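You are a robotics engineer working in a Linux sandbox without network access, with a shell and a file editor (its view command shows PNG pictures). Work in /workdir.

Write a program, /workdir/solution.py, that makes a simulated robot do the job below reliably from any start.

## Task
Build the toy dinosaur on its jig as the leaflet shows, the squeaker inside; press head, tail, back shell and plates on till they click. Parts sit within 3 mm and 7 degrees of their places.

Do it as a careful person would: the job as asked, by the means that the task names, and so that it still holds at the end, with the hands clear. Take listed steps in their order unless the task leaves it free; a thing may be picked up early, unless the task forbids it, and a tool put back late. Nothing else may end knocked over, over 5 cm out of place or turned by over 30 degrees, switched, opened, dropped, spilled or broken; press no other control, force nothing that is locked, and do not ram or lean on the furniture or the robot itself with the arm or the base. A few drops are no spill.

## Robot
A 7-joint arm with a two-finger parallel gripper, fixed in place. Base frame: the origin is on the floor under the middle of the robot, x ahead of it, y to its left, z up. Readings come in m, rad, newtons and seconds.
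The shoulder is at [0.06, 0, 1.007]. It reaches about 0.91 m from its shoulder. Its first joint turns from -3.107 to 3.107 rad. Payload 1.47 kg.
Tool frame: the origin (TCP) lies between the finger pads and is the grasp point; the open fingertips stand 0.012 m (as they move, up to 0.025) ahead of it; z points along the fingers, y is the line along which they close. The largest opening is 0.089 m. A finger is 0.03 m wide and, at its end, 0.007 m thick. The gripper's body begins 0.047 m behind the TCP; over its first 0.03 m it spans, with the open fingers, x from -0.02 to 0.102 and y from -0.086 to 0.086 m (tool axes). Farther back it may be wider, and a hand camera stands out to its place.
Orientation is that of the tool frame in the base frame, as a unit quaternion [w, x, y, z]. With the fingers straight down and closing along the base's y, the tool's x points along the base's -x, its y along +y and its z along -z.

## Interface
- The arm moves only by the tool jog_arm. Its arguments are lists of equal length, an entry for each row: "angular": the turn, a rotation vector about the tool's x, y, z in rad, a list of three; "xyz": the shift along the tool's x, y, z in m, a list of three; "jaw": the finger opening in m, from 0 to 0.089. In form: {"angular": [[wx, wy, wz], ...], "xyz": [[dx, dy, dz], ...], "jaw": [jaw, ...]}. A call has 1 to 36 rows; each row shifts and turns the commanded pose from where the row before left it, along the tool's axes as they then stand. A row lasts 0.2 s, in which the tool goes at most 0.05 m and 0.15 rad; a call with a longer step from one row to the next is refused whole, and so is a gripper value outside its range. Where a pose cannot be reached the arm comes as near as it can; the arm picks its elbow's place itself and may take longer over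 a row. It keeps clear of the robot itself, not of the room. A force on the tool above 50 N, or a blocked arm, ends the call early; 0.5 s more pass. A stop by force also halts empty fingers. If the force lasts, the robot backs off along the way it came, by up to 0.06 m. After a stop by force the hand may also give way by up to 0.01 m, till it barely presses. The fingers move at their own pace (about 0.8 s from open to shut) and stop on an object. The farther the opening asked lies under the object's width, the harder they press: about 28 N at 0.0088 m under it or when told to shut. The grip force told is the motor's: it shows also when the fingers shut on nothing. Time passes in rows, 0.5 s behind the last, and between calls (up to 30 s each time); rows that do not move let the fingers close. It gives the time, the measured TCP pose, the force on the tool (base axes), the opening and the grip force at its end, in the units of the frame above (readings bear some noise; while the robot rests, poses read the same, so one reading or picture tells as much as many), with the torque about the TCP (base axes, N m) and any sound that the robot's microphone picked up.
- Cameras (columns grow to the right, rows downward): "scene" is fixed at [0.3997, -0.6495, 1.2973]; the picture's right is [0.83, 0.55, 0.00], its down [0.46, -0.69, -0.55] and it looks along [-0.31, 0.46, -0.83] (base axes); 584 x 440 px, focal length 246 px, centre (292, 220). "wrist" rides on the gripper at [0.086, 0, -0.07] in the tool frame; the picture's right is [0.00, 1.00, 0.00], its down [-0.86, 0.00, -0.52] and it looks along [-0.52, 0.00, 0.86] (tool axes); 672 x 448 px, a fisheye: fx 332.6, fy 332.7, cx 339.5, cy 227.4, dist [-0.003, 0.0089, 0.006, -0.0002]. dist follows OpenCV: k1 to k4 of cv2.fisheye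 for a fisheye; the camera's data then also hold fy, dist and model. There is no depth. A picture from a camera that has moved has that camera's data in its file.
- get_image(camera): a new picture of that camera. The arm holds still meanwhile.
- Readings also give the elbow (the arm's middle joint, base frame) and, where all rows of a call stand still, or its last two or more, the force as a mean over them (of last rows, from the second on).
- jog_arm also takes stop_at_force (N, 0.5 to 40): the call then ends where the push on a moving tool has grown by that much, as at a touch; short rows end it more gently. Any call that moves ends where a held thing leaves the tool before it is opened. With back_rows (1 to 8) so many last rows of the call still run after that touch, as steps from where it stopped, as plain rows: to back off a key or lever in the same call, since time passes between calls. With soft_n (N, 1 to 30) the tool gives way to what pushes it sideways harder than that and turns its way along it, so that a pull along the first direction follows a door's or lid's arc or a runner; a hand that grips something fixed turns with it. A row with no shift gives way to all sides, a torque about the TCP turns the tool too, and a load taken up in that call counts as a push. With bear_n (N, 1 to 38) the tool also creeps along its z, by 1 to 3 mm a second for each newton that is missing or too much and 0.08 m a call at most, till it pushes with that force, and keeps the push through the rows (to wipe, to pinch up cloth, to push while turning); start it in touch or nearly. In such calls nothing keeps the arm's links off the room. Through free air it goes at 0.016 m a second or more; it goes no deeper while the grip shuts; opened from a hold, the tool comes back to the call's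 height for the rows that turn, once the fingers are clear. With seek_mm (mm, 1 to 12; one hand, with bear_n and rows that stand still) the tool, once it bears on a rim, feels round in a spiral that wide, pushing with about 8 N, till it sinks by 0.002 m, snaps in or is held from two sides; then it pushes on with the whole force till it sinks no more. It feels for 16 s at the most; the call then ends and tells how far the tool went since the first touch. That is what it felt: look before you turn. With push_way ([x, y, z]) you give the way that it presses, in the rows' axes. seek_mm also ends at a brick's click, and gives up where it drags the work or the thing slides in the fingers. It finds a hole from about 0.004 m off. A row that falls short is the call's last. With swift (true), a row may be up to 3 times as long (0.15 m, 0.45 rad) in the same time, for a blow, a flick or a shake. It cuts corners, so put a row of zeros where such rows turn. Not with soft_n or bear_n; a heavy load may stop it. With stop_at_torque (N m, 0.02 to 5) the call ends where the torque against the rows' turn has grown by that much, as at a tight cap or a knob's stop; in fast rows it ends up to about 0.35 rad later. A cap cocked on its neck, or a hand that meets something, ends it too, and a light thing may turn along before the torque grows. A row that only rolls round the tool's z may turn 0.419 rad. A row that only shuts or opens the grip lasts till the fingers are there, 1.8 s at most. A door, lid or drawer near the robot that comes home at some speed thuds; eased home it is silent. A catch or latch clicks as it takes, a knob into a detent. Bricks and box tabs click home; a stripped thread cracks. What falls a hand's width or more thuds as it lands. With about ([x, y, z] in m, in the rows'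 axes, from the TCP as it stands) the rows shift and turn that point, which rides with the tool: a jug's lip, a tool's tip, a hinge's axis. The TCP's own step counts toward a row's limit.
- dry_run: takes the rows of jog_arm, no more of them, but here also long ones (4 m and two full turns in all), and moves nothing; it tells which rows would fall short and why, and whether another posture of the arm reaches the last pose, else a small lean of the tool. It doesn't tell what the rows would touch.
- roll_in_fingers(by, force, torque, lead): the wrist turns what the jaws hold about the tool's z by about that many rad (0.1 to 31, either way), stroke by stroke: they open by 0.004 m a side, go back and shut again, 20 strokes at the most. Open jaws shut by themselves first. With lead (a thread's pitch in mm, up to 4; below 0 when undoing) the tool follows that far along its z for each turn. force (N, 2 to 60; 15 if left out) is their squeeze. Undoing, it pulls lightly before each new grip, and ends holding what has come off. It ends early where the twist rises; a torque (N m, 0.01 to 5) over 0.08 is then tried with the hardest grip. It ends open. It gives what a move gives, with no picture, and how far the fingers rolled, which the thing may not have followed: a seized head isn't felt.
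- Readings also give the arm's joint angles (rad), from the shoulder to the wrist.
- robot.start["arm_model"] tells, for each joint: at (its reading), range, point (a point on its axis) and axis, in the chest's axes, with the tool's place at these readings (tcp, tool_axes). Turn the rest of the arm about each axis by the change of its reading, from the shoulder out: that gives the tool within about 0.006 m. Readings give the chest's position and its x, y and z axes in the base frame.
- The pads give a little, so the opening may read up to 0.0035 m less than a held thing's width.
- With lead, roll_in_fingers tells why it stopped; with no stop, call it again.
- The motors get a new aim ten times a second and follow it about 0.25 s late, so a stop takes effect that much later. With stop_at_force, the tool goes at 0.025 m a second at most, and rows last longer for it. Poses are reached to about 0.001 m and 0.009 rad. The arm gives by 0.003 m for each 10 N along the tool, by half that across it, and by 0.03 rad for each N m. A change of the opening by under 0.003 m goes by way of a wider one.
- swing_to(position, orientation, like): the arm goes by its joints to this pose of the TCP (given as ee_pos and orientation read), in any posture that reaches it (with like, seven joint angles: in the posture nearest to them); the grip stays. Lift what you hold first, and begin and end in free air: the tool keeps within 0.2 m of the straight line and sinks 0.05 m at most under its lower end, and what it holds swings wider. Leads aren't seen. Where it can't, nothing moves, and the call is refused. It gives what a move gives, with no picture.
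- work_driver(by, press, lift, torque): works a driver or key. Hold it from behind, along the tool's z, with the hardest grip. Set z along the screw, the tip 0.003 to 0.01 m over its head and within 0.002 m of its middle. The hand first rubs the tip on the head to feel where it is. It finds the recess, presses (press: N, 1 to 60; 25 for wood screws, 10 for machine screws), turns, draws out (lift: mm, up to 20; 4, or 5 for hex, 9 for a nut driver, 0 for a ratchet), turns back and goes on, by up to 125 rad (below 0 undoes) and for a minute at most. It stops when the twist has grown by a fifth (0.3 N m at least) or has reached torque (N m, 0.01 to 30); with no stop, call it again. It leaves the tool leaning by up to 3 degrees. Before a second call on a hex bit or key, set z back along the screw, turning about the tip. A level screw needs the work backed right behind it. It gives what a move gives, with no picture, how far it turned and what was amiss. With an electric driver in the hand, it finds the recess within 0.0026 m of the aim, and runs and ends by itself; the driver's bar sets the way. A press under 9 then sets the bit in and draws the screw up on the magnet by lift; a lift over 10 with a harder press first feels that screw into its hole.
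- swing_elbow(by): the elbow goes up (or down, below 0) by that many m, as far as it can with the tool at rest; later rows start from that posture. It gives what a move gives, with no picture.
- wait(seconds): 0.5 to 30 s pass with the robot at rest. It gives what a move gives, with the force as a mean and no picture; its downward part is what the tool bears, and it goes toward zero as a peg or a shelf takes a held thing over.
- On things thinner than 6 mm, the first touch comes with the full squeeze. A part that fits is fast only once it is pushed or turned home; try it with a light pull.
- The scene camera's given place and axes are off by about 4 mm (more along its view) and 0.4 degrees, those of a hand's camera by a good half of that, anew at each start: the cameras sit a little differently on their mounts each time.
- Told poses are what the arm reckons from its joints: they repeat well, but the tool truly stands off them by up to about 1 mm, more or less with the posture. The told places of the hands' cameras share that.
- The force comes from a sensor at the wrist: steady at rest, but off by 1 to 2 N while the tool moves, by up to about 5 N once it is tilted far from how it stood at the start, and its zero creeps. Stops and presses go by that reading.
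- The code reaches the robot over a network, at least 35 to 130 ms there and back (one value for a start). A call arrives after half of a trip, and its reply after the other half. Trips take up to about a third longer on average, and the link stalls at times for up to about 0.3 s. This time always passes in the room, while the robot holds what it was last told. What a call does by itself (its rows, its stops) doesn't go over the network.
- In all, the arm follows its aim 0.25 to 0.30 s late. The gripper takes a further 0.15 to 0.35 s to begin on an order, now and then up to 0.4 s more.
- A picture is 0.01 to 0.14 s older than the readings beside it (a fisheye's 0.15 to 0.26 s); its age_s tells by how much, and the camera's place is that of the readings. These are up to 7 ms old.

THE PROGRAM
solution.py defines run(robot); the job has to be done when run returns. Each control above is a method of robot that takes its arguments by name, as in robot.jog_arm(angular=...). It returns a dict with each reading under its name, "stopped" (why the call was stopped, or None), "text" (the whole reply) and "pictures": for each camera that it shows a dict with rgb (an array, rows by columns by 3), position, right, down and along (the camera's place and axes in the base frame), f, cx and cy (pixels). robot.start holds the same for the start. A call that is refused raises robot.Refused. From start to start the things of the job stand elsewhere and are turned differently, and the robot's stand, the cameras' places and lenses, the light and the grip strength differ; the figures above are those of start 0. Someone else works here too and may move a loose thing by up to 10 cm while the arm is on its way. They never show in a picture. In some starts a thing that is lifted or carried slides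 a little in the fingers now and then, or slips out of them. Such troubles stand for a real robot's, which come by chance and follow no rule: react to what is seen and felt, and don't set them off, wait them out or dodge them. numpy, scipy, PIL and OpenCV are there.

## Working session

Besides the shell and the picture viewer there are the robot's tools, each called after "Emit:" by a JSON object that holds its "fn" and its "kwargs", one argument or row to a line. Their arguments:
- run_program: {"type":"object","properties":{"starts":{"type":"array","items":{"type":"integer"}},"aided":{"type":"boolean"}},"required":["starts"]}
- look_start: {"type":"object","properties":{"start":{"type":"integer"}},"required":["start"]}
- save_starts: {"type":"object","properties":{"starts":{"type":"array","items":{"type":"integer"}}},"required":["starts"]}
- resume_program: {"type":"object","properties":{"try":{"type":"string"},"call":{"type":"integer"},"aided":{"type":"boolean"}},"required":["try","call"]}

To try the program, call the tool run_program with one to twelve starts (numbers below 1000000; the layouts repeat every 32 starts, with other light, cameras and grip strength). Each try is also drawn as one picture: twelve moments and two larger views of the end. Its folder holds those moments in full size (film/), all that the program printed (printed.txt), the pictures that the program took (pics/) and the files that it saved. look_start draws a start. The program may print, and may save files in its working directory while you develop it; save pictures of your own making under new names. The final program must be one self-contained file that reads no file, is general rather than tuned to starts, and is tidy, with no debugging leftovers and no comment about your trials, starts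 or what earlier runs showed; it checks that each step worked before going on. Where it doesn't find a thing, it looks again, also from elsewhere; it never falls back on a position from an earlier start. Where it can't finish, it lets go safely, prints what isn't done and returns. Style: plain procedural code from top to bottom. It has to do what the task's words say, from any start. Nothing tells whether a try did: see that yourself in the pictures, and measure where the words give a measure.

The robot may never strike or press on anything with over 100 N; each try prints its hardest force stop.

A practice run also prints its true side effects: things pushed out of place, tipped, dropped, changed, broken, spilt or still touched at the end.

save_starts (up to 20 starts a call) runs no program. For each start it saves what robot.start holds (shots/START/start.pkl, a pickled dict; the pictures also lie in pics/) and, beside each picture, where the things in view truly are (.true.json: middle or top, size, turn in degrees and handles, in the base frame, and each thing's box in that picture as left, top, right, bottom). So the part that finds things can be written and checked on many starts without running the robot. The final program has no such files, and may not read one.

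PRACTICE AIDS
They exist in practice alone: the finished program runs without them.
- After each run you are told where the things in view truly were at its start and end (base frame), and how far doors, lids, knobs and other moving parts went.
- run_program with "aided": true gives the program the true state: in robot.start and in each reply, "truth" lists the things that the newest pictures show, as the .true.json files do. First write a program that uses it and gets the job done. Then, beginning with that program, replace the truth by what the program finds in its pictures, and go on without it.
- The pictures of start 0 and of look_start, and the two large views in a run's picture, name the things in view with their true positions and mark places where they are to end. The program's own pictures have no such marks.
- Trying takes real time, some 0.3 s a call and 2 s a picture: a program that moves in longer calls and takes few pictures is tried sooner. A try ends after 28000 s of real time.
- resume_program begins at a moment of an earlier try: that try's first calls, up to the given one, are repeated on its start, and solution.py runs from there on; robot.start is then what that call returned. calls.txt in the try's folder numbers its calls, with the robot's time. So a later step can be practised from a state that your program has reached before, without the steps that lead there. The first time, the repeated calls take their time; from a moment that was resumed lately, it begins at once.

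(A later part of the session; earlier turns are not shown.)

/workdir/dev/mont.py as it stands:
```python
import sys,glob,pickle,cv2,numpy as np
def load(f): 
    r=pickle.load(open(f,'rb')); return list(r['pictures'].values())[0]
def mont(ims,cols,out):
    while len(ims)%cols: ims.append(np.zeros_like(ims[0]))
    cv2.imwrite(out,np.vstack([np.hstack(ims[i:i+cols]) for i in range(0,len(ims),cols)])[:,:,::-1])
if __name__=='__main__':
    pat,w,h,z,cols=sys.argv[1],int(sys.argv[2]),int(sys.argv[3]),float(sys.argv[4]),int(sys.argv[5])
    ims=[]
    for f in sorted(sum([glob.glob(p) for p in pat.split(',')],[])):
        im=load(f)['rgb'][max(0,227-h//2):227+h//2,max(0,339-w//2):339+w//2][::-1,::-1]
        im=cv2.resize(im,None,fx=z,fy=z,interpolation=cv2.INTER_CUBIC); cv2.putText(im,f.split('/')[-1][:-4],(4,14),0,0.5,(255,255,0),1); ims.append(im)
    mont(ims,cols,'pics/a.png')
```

View /workdir/pics/a.png

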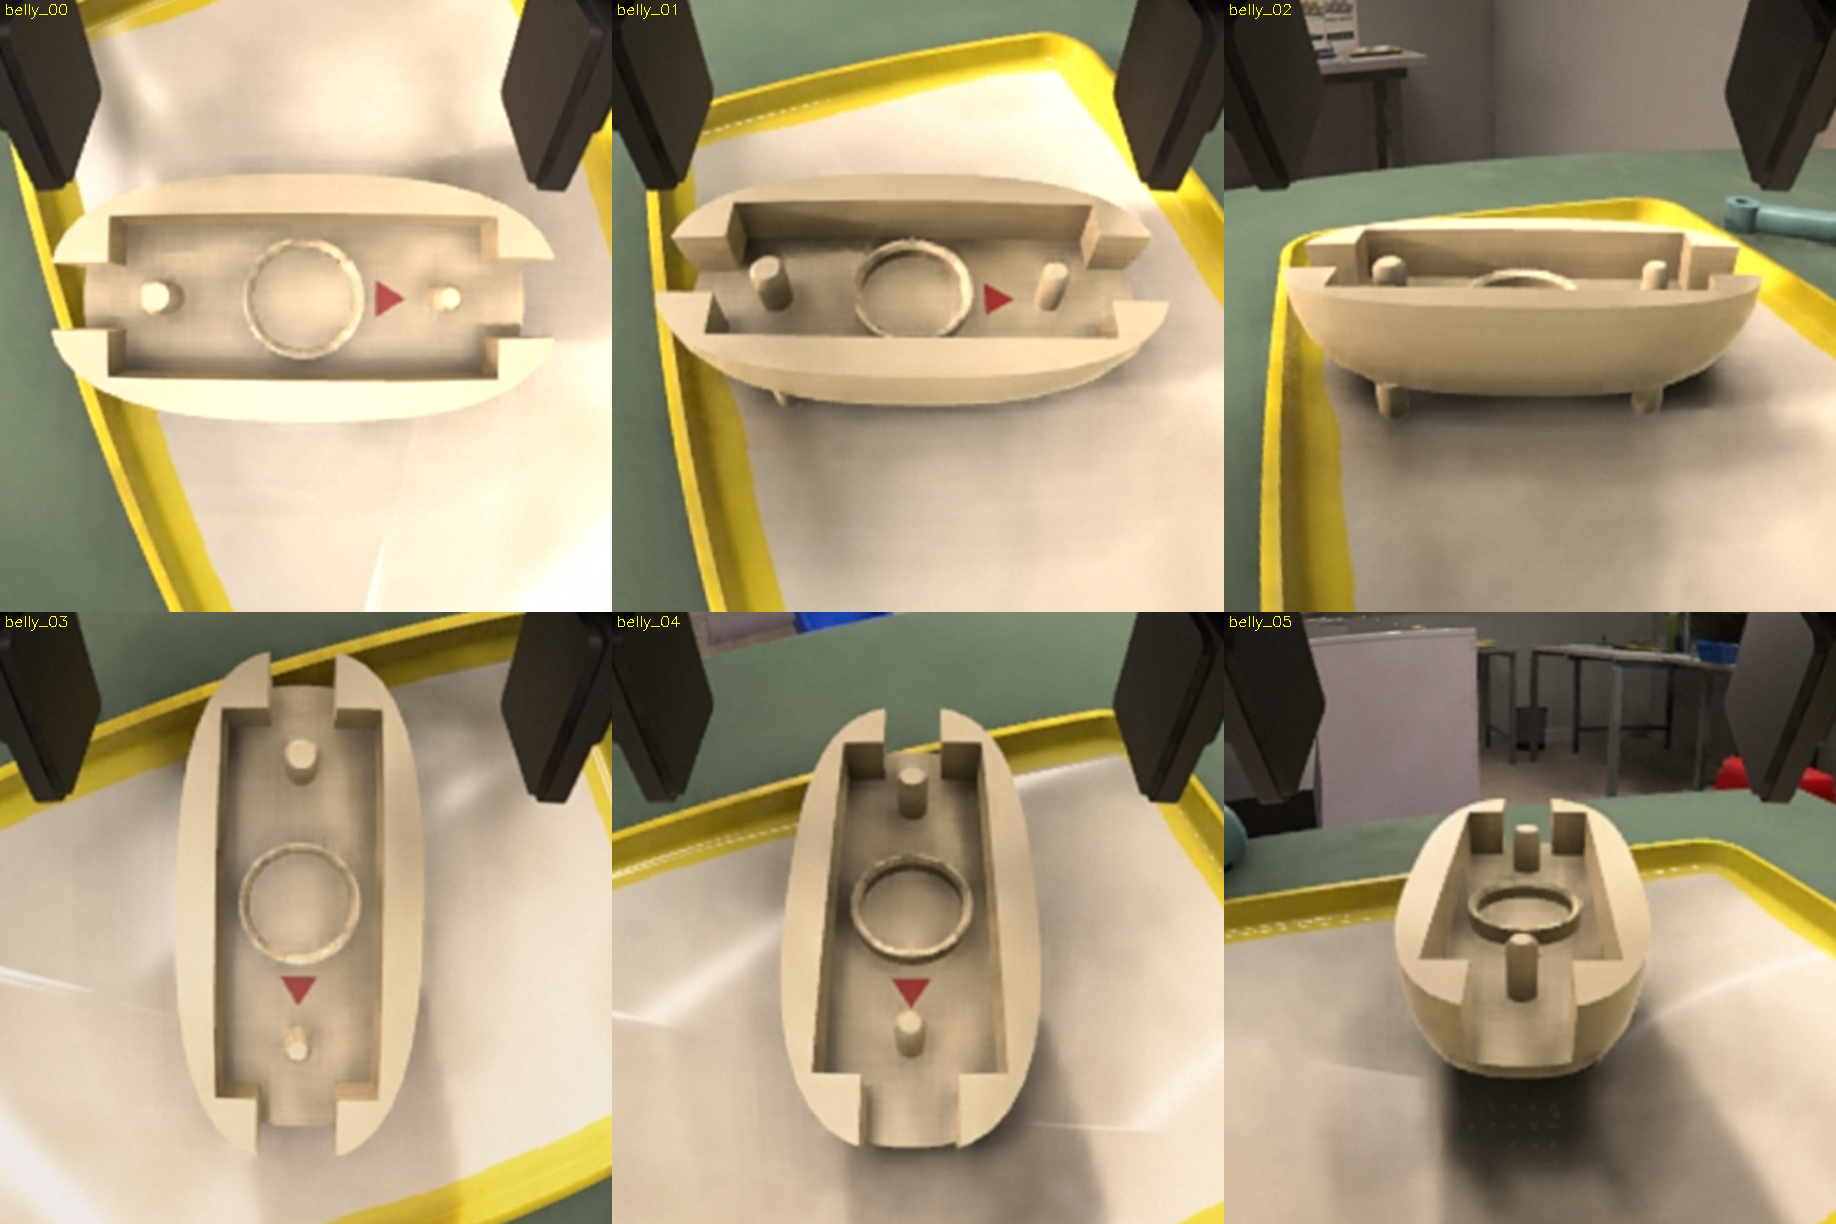

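```bash
cd /workdir; python3 dev/mont.py 'runs/005_start2/back_0[0-5].pkl' 340 340 1.5 3; cp pics/a.png pics/b.png;  python3 dev/mont.py 'runs/005_start2/head_0[0-5].pkl,runs/005_start2/tail_0[0-5].pkl' 260 240 1.7 4
```

```text
(no output)
```

View /workdir/pics/b.png

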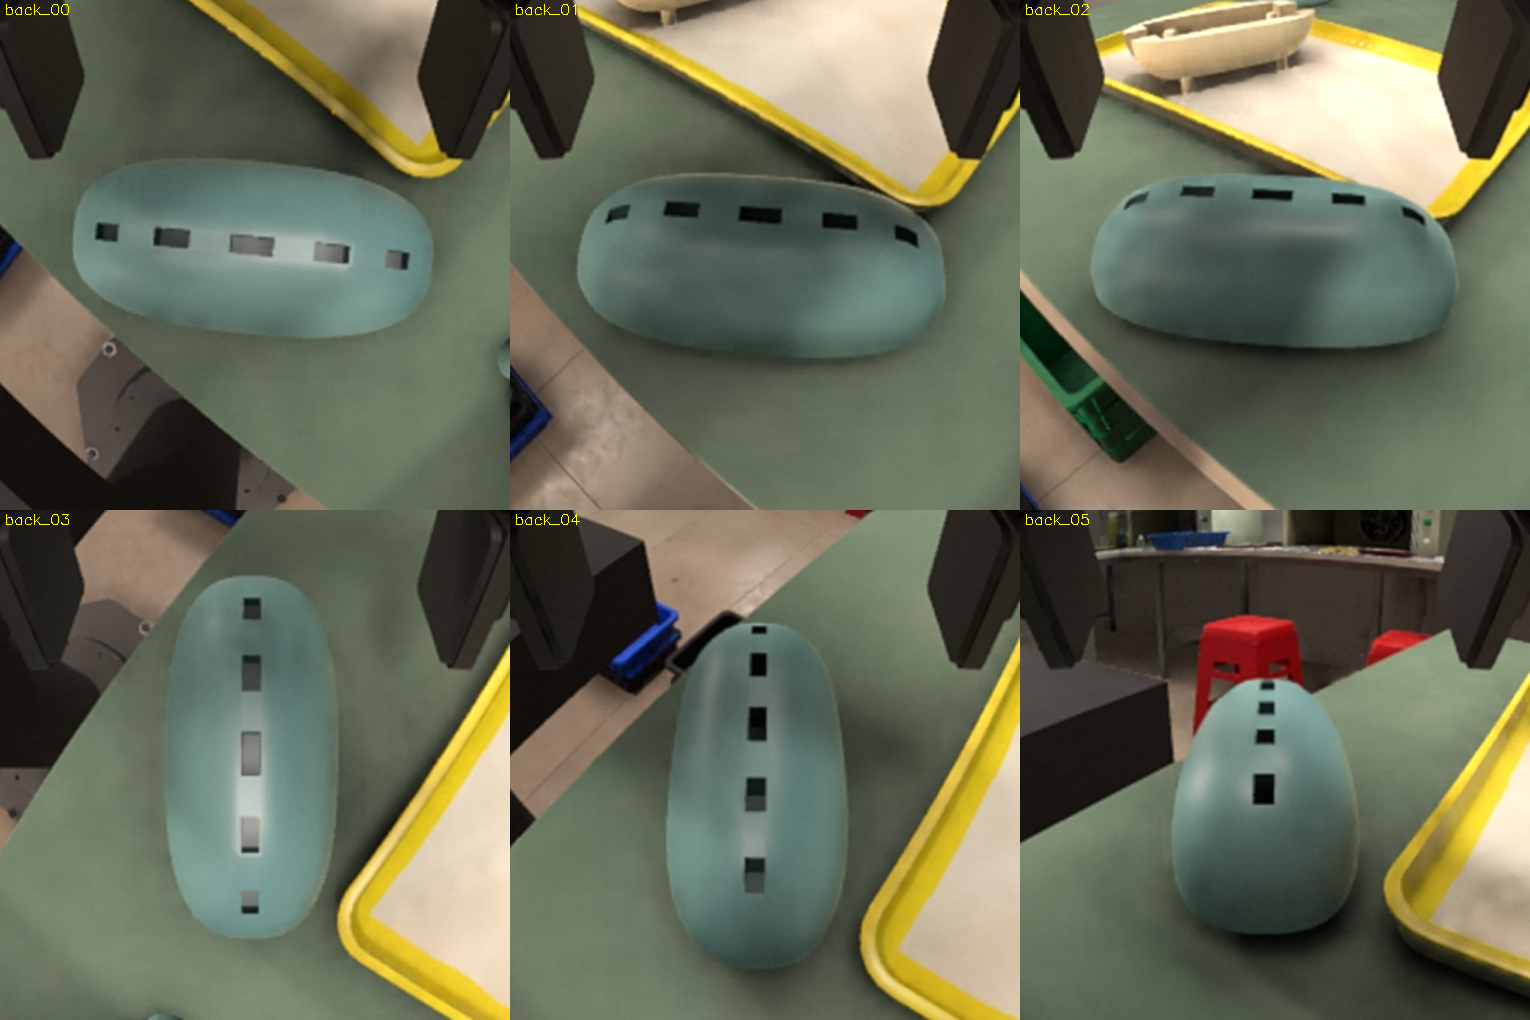

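View /workdir/pics/a.png

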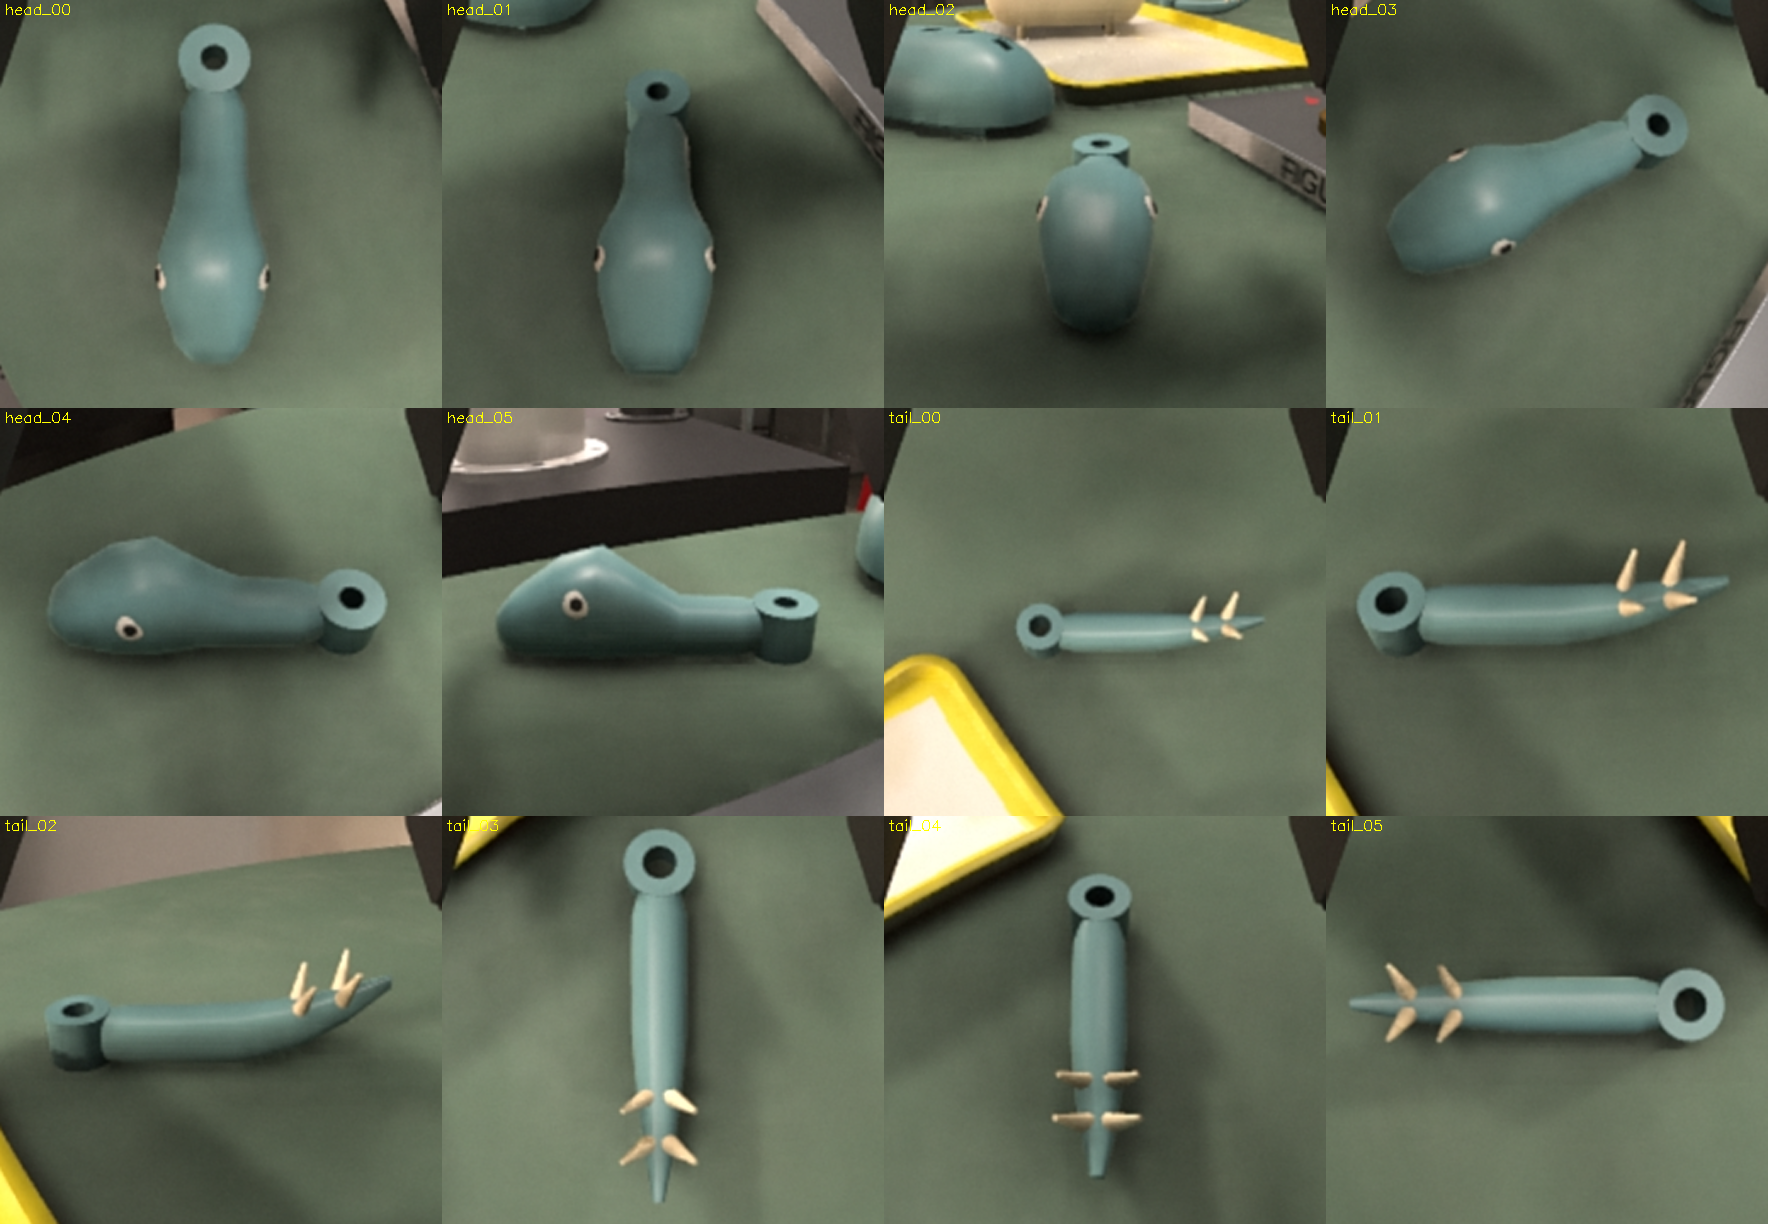

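```bash
cd /workdir; D=runs/005_start2; python3 dev/mont.py "$D/small_0[0-5].pkl,$D/medium_0[0-5].pkl,$D/large_0[0-5].pkl,$D/leg_0[0-2].pkl,$D/squeak_0[0-2].pkl" 110 130 2.6 6; cp pics/a.png pics/b.png;  python3 dev/mont.py "$D/jig_0[0-3].pkl" 400 340 1.6 2
```

```text
(no output)
```

View /workdir/pics/b.png

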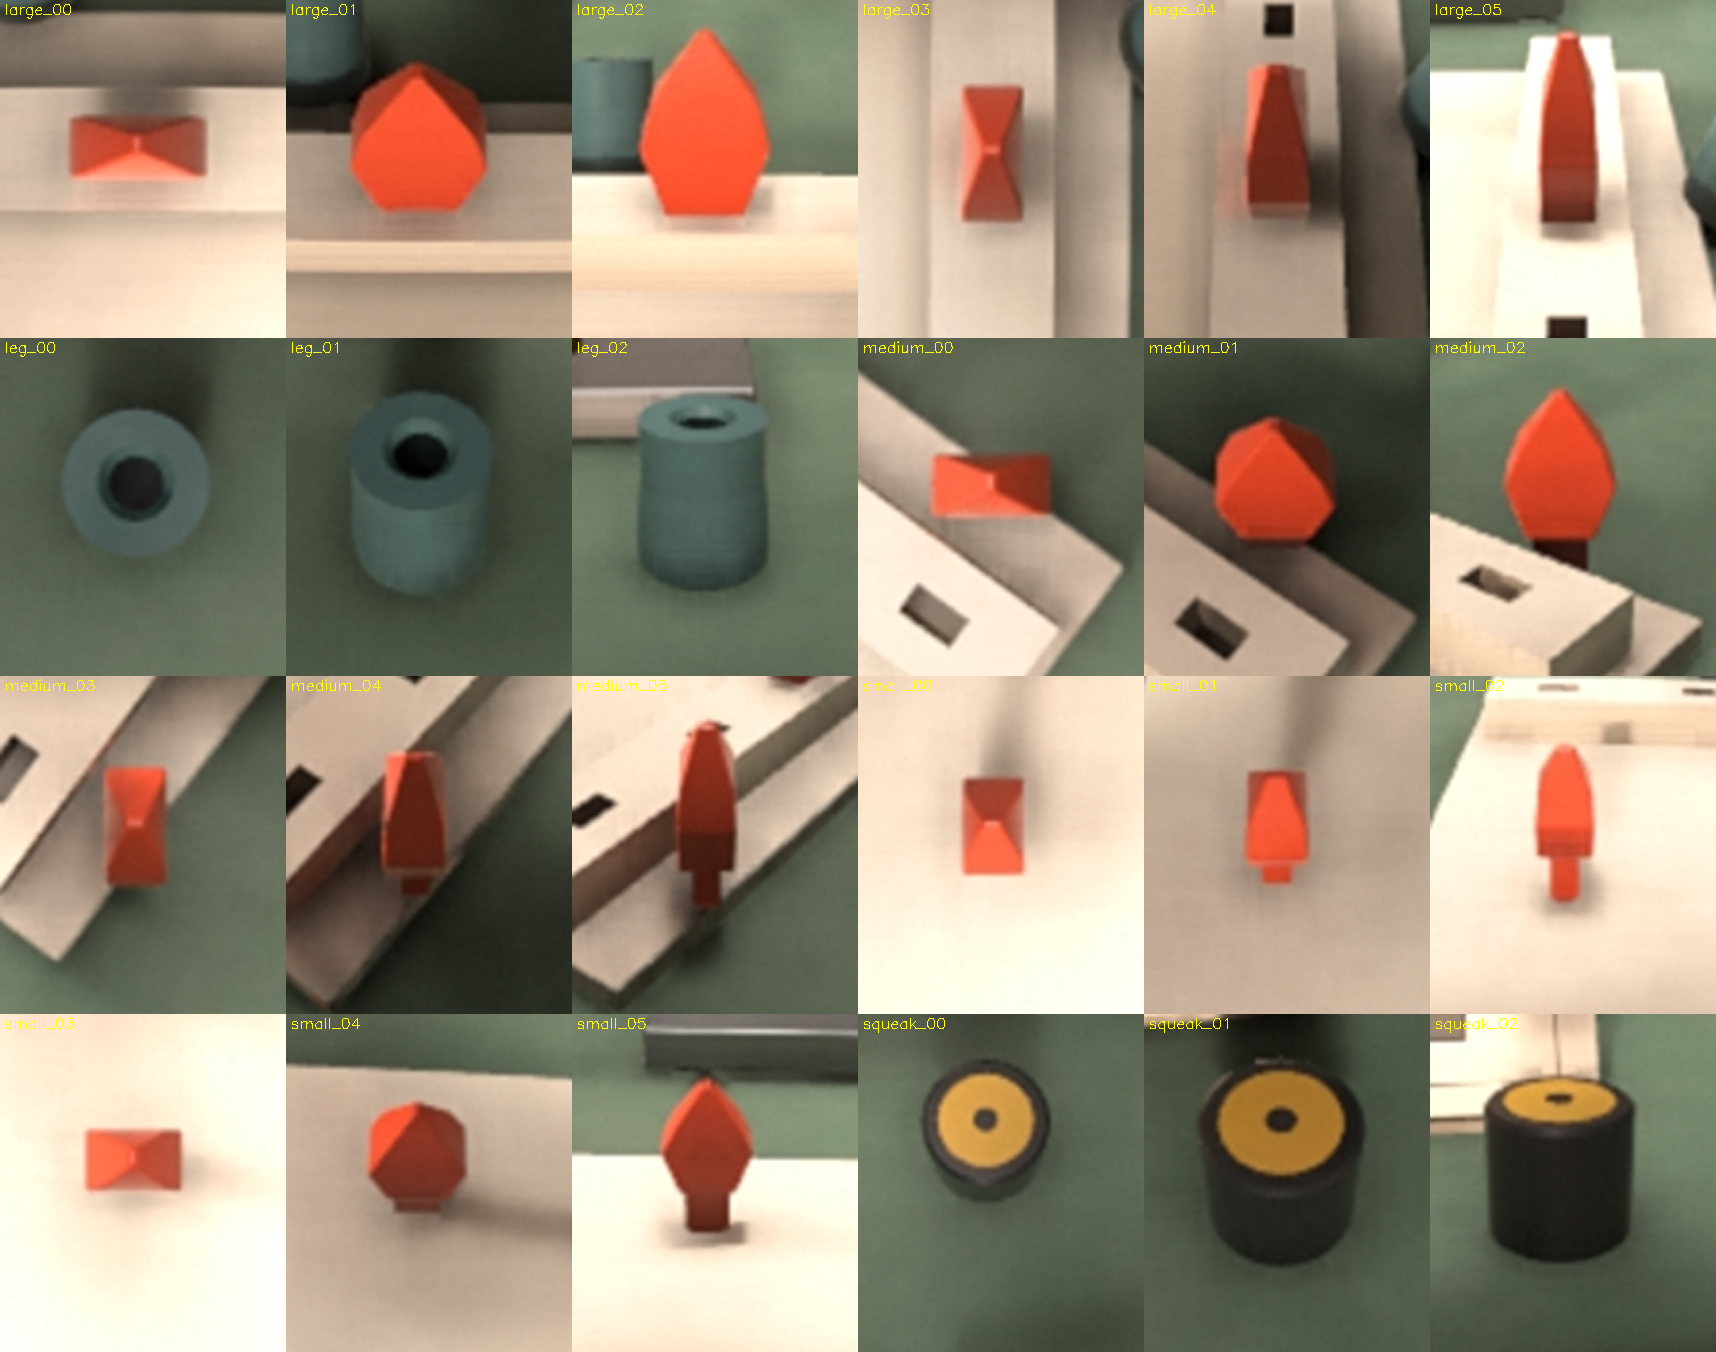

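View /workdir/pics/a.png

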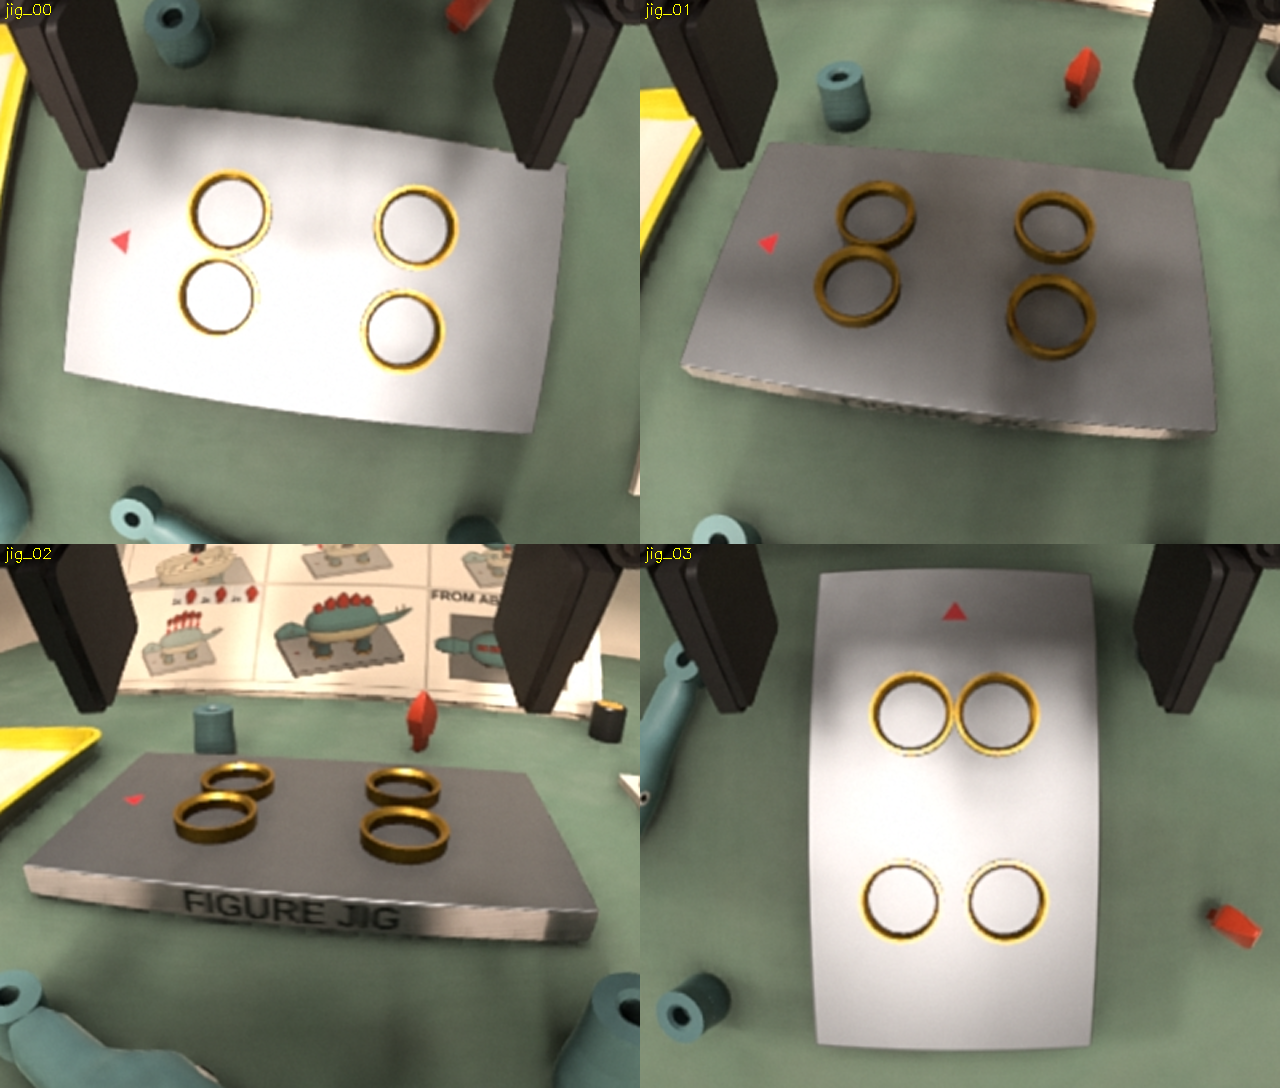

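```bash
cd /workdir; python3 -c "
import pickle,numpy as np
from scipy.spatial.transform import Rotation as Rot
np.set_printoptions(precision=4,suppress=True,linewidth=200)
for s in range(0,32,2):
    st=pickle.load(open(f'shots/{s}/start.pkl','rb')); w=st['pictures']['wrist']; m=st['arm_model']
    q=st['orientation']; R=Rot.from_quat([q[1],q[2],q[3],q[0]]).as_matrix()
    R2=np.array(m['tool_axes']).T
    print(s,R.T@(w['position']-st['ee_pos']),R2.T@w['along'],R2.T@w['right'],w['f'],w['fy'],w['cx'],w['cy'],w['dist'],w['rgb'].shape, np.abs(R-R2).max().round(4),(np.array(m['tcp'])+st['chest position']-st['ee_pos']))
print(pickle.load(open(f'shots/4/start.pkl','rb'))['arm_model'])
"
python3 -c "
import cv2,numpy as np
ims=[cv2.imread(f'/workdir/shots/{s}/pics/000_wrist.png') for s in (3,5,8,13,21,25)]
cv2.imwrite(f'/workdir/pics/a.png',np.vstack([np.hstack(ims[i*3:i*3+3]) for i in range(2)]))
"; python3 -c "import torch" ; pip list 2>/dev/null | head -40
```

```text
0 [ 0.0853 -0.001  -0.0697] [-0.5163 -0.0006  0.8564] [-0.0012  1.      0.    ] 332.6 332.7 339.5 227.4 [-0.003   0.0089  0.006  -0.0002] (448, 672, 3) 0.0004 [0.0001 0.     0.    ]
2 [ 0.0868 -0.0002 -0.0692] [-0.5164 -0.0007  0.8563] [-0.      1.      0.0007] 332.6 332.7 339.5 227.4 [-0.003   0.0089  0.006  -0.0002] (448, 672, 3) 0.0011 [-0.0001  0.     -0.0001]
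4 [ 0.0861 -0.0009 -0.0695] [-0.5166 -0.0013  0.8562] [-0.0005  1.      0.0012] 332.6 332.7 339.5 227.4 [-0.003   0.0089  0.006  -0.0002] (448, 672, 3) 0.0011 [-0.0002 -0.0001  0.    ]
6 [ 0.0866  0.0009 -0.0693] [-0.5165 -0.0008  0.8564] [-0.0015  1.      0.    ] 332.6 332.7 339.5 227.4 [-0.003   0.0089  0.006  -0.0002] (448, 672, 3) 0.0006 [-0.0001  0.0001  0.0002]
8 [ 0.0847 -0.0001 -0.0697] [-0.5167 -0.001   0.8561] [-0.0014  1.      0.0003] 332.6 332.7 339.5 227.4 [-0.003   0.0089  0.006  -0.0002] (448, 672, 3) 0.0006 [ 0.0001 -0.0001  0.0002]
10 [ 0.0857  0.0009 -0.0697] [-0.518  -0.0001  0.8553] [-0.0009  1.     -0.0003] 332.6 332.7 339.5 227.4 [-0.003   0.0089  0.006  -0.0002] (448, 672, 3) 0.0006 [-0.0002  0.0002 -0.0002]
12 [ 0.0868 -0.0005 -0.0695] [-0.5172 -0.0001  0.8559] [-0.0006  1.     -0.0002] 332.6 332.7 339.5 227.4 [-0.003   0.0089  0.006  -0.0002] (448, 672, 3) 0.0002 [ 0.     -0.0001  0.0001]
14 [ 0.0861 -0.0009 -0.0698] [-0.517  -0.0008  0.8559] [-0.      1.      0.0008] 332.6 332.7 339.5 227.4 [-0.003   0.0089  0.006  -0.0002] (448, 672, 3) 0.0006 [-0.0001 -0.0002  0.0002]
16 [ 0.0856  0.0013 -0.0694] [-0.5176  0.0005  0.8556] [-0.0001  1.     -0.0007] 332.6 332.7 339.5 227.4 [-0.003   0.0089  0.006  -0.0002] (448, 672, 3) 0.0006 [ 0.0002  0.0003 -0.0001]
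18 [ 0.0858  0.0013 -0.0694] [-0.5163 -0.0002  0.8564] [0.0001 1.     0.0002] 332.6 332.7 339.5 227.4 [-0.003   0.0089  0.006  -0.0002] (448, 672, 3) 0.0007 [0.0001 0.     0.0002]
20 [ 0.0873  0.0003 -0.0693] [-0.5172  0.001   0.8558] [0.0025 1.     0.0003] 332.6 332.7 339.5 227.4 [-0.003   0.0089  0.006  -0.0002] (448, 672, 3) 0.0011 [-0.0003  0.0001  0.0002]
22 [ 0.086  -0.0012 -0.0696] [-0.5175  0.0003  0.8557] [0.0013 1.     0.0005] 332.6 332.7 339.5 227.4 [-0.003   0.0089  0.006  -0.0002] (448, 672, 3) 0.0006 [-0.0001  0.      0.0001]
24 [ 0.0855  0.0011 -0.0695] [-0.5177 -0.0002  0.8556] [0.0001 1.     0.0003] 332.6 332.7 339.5 227.4 [-0.003   0.0089  0.006  -0.0002] (448, 672, 3) 0.0011 [-0.0001  0.0002  0.    ]
26 [ 0.0857  0.0008 -0.0697] [-0.5169 -0.0004  0.8561] [-0.0002  1.      0.0004] 332.6 332.7 339.5 227.4 [-0.003   0.0089  0.006  -0.0002] (448, 672, 3) 0.0005 [-0.0002  0.0001  0.0001]
28 [ 0.0849 -0.0002 -0.0695] [-0.5173 -0.0008  0.8558] [0.0003 1.     0.0011] 332.6 332.7 339.5 227.4 [-0.003   0.0089  0.006  -0.0002] (448, 672, 3) 0.0005 [0. 0. 0.]
30 [ 0.0855 -0.0009 -0.0695] [-0.5176  0.0004  0.8557] [-0.0007  1.     -0.0011] 332.6 332.7 339.5 227.4 [-0.003   0.0089  0.006  -0.0002] (448, 672, 3) 0.0004 [ 0.0001 -0.0001  0.    ]
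{'at': [-1.74481, -0.88366, 1.14703, 2.16421, 0.78627, 1.47969, 2.25741], 'range': [[-3.05433, 3.05433], [-2.02458, 2.05949], [-3.05433, 3.05433], [-0.05236, 3.15905], [-3.05433, 3.05433], [-1.65806, 3.10669], [-3.05433, 3.05433]], 'point': [[0.06, 0.0, 0.0], [0.06, 0.0, 0.0], [0.0992, 0.2231, 0.1858], [0.144, 0.2013, 0.2025], [0.406, -0.0313, 0.2258], [0.406, -0.0313, 0.2258], [0.4542, -0.09, 0.1288]], 'axis': [[0.0, 0.0, 1.0], [0.9849, -0.1731, 0.0], [0.1338, 0.7614, 0.6343], [0.5051, 0.4983, -0.7047], [0.632, -0.7696, -0.0912], [0.7728, 0.6346, 0.0], [-0.0001, 0.0001, -1.0]], 'slides': [False, False, False, False, False, False, False], 'tcp': [0.4542, -0.09, -0.021], 'tool_axes': [[-1.0, -0.0009, 0.0001], [-0.0009, 1.0, 0.0001], [-0.0001, 0.0001, -1.0]]}Traceback (most recent call last):
  File "<string>", line 1, in <module>
    import torch
ModuleNotFoundError: No module named 'torch'
```

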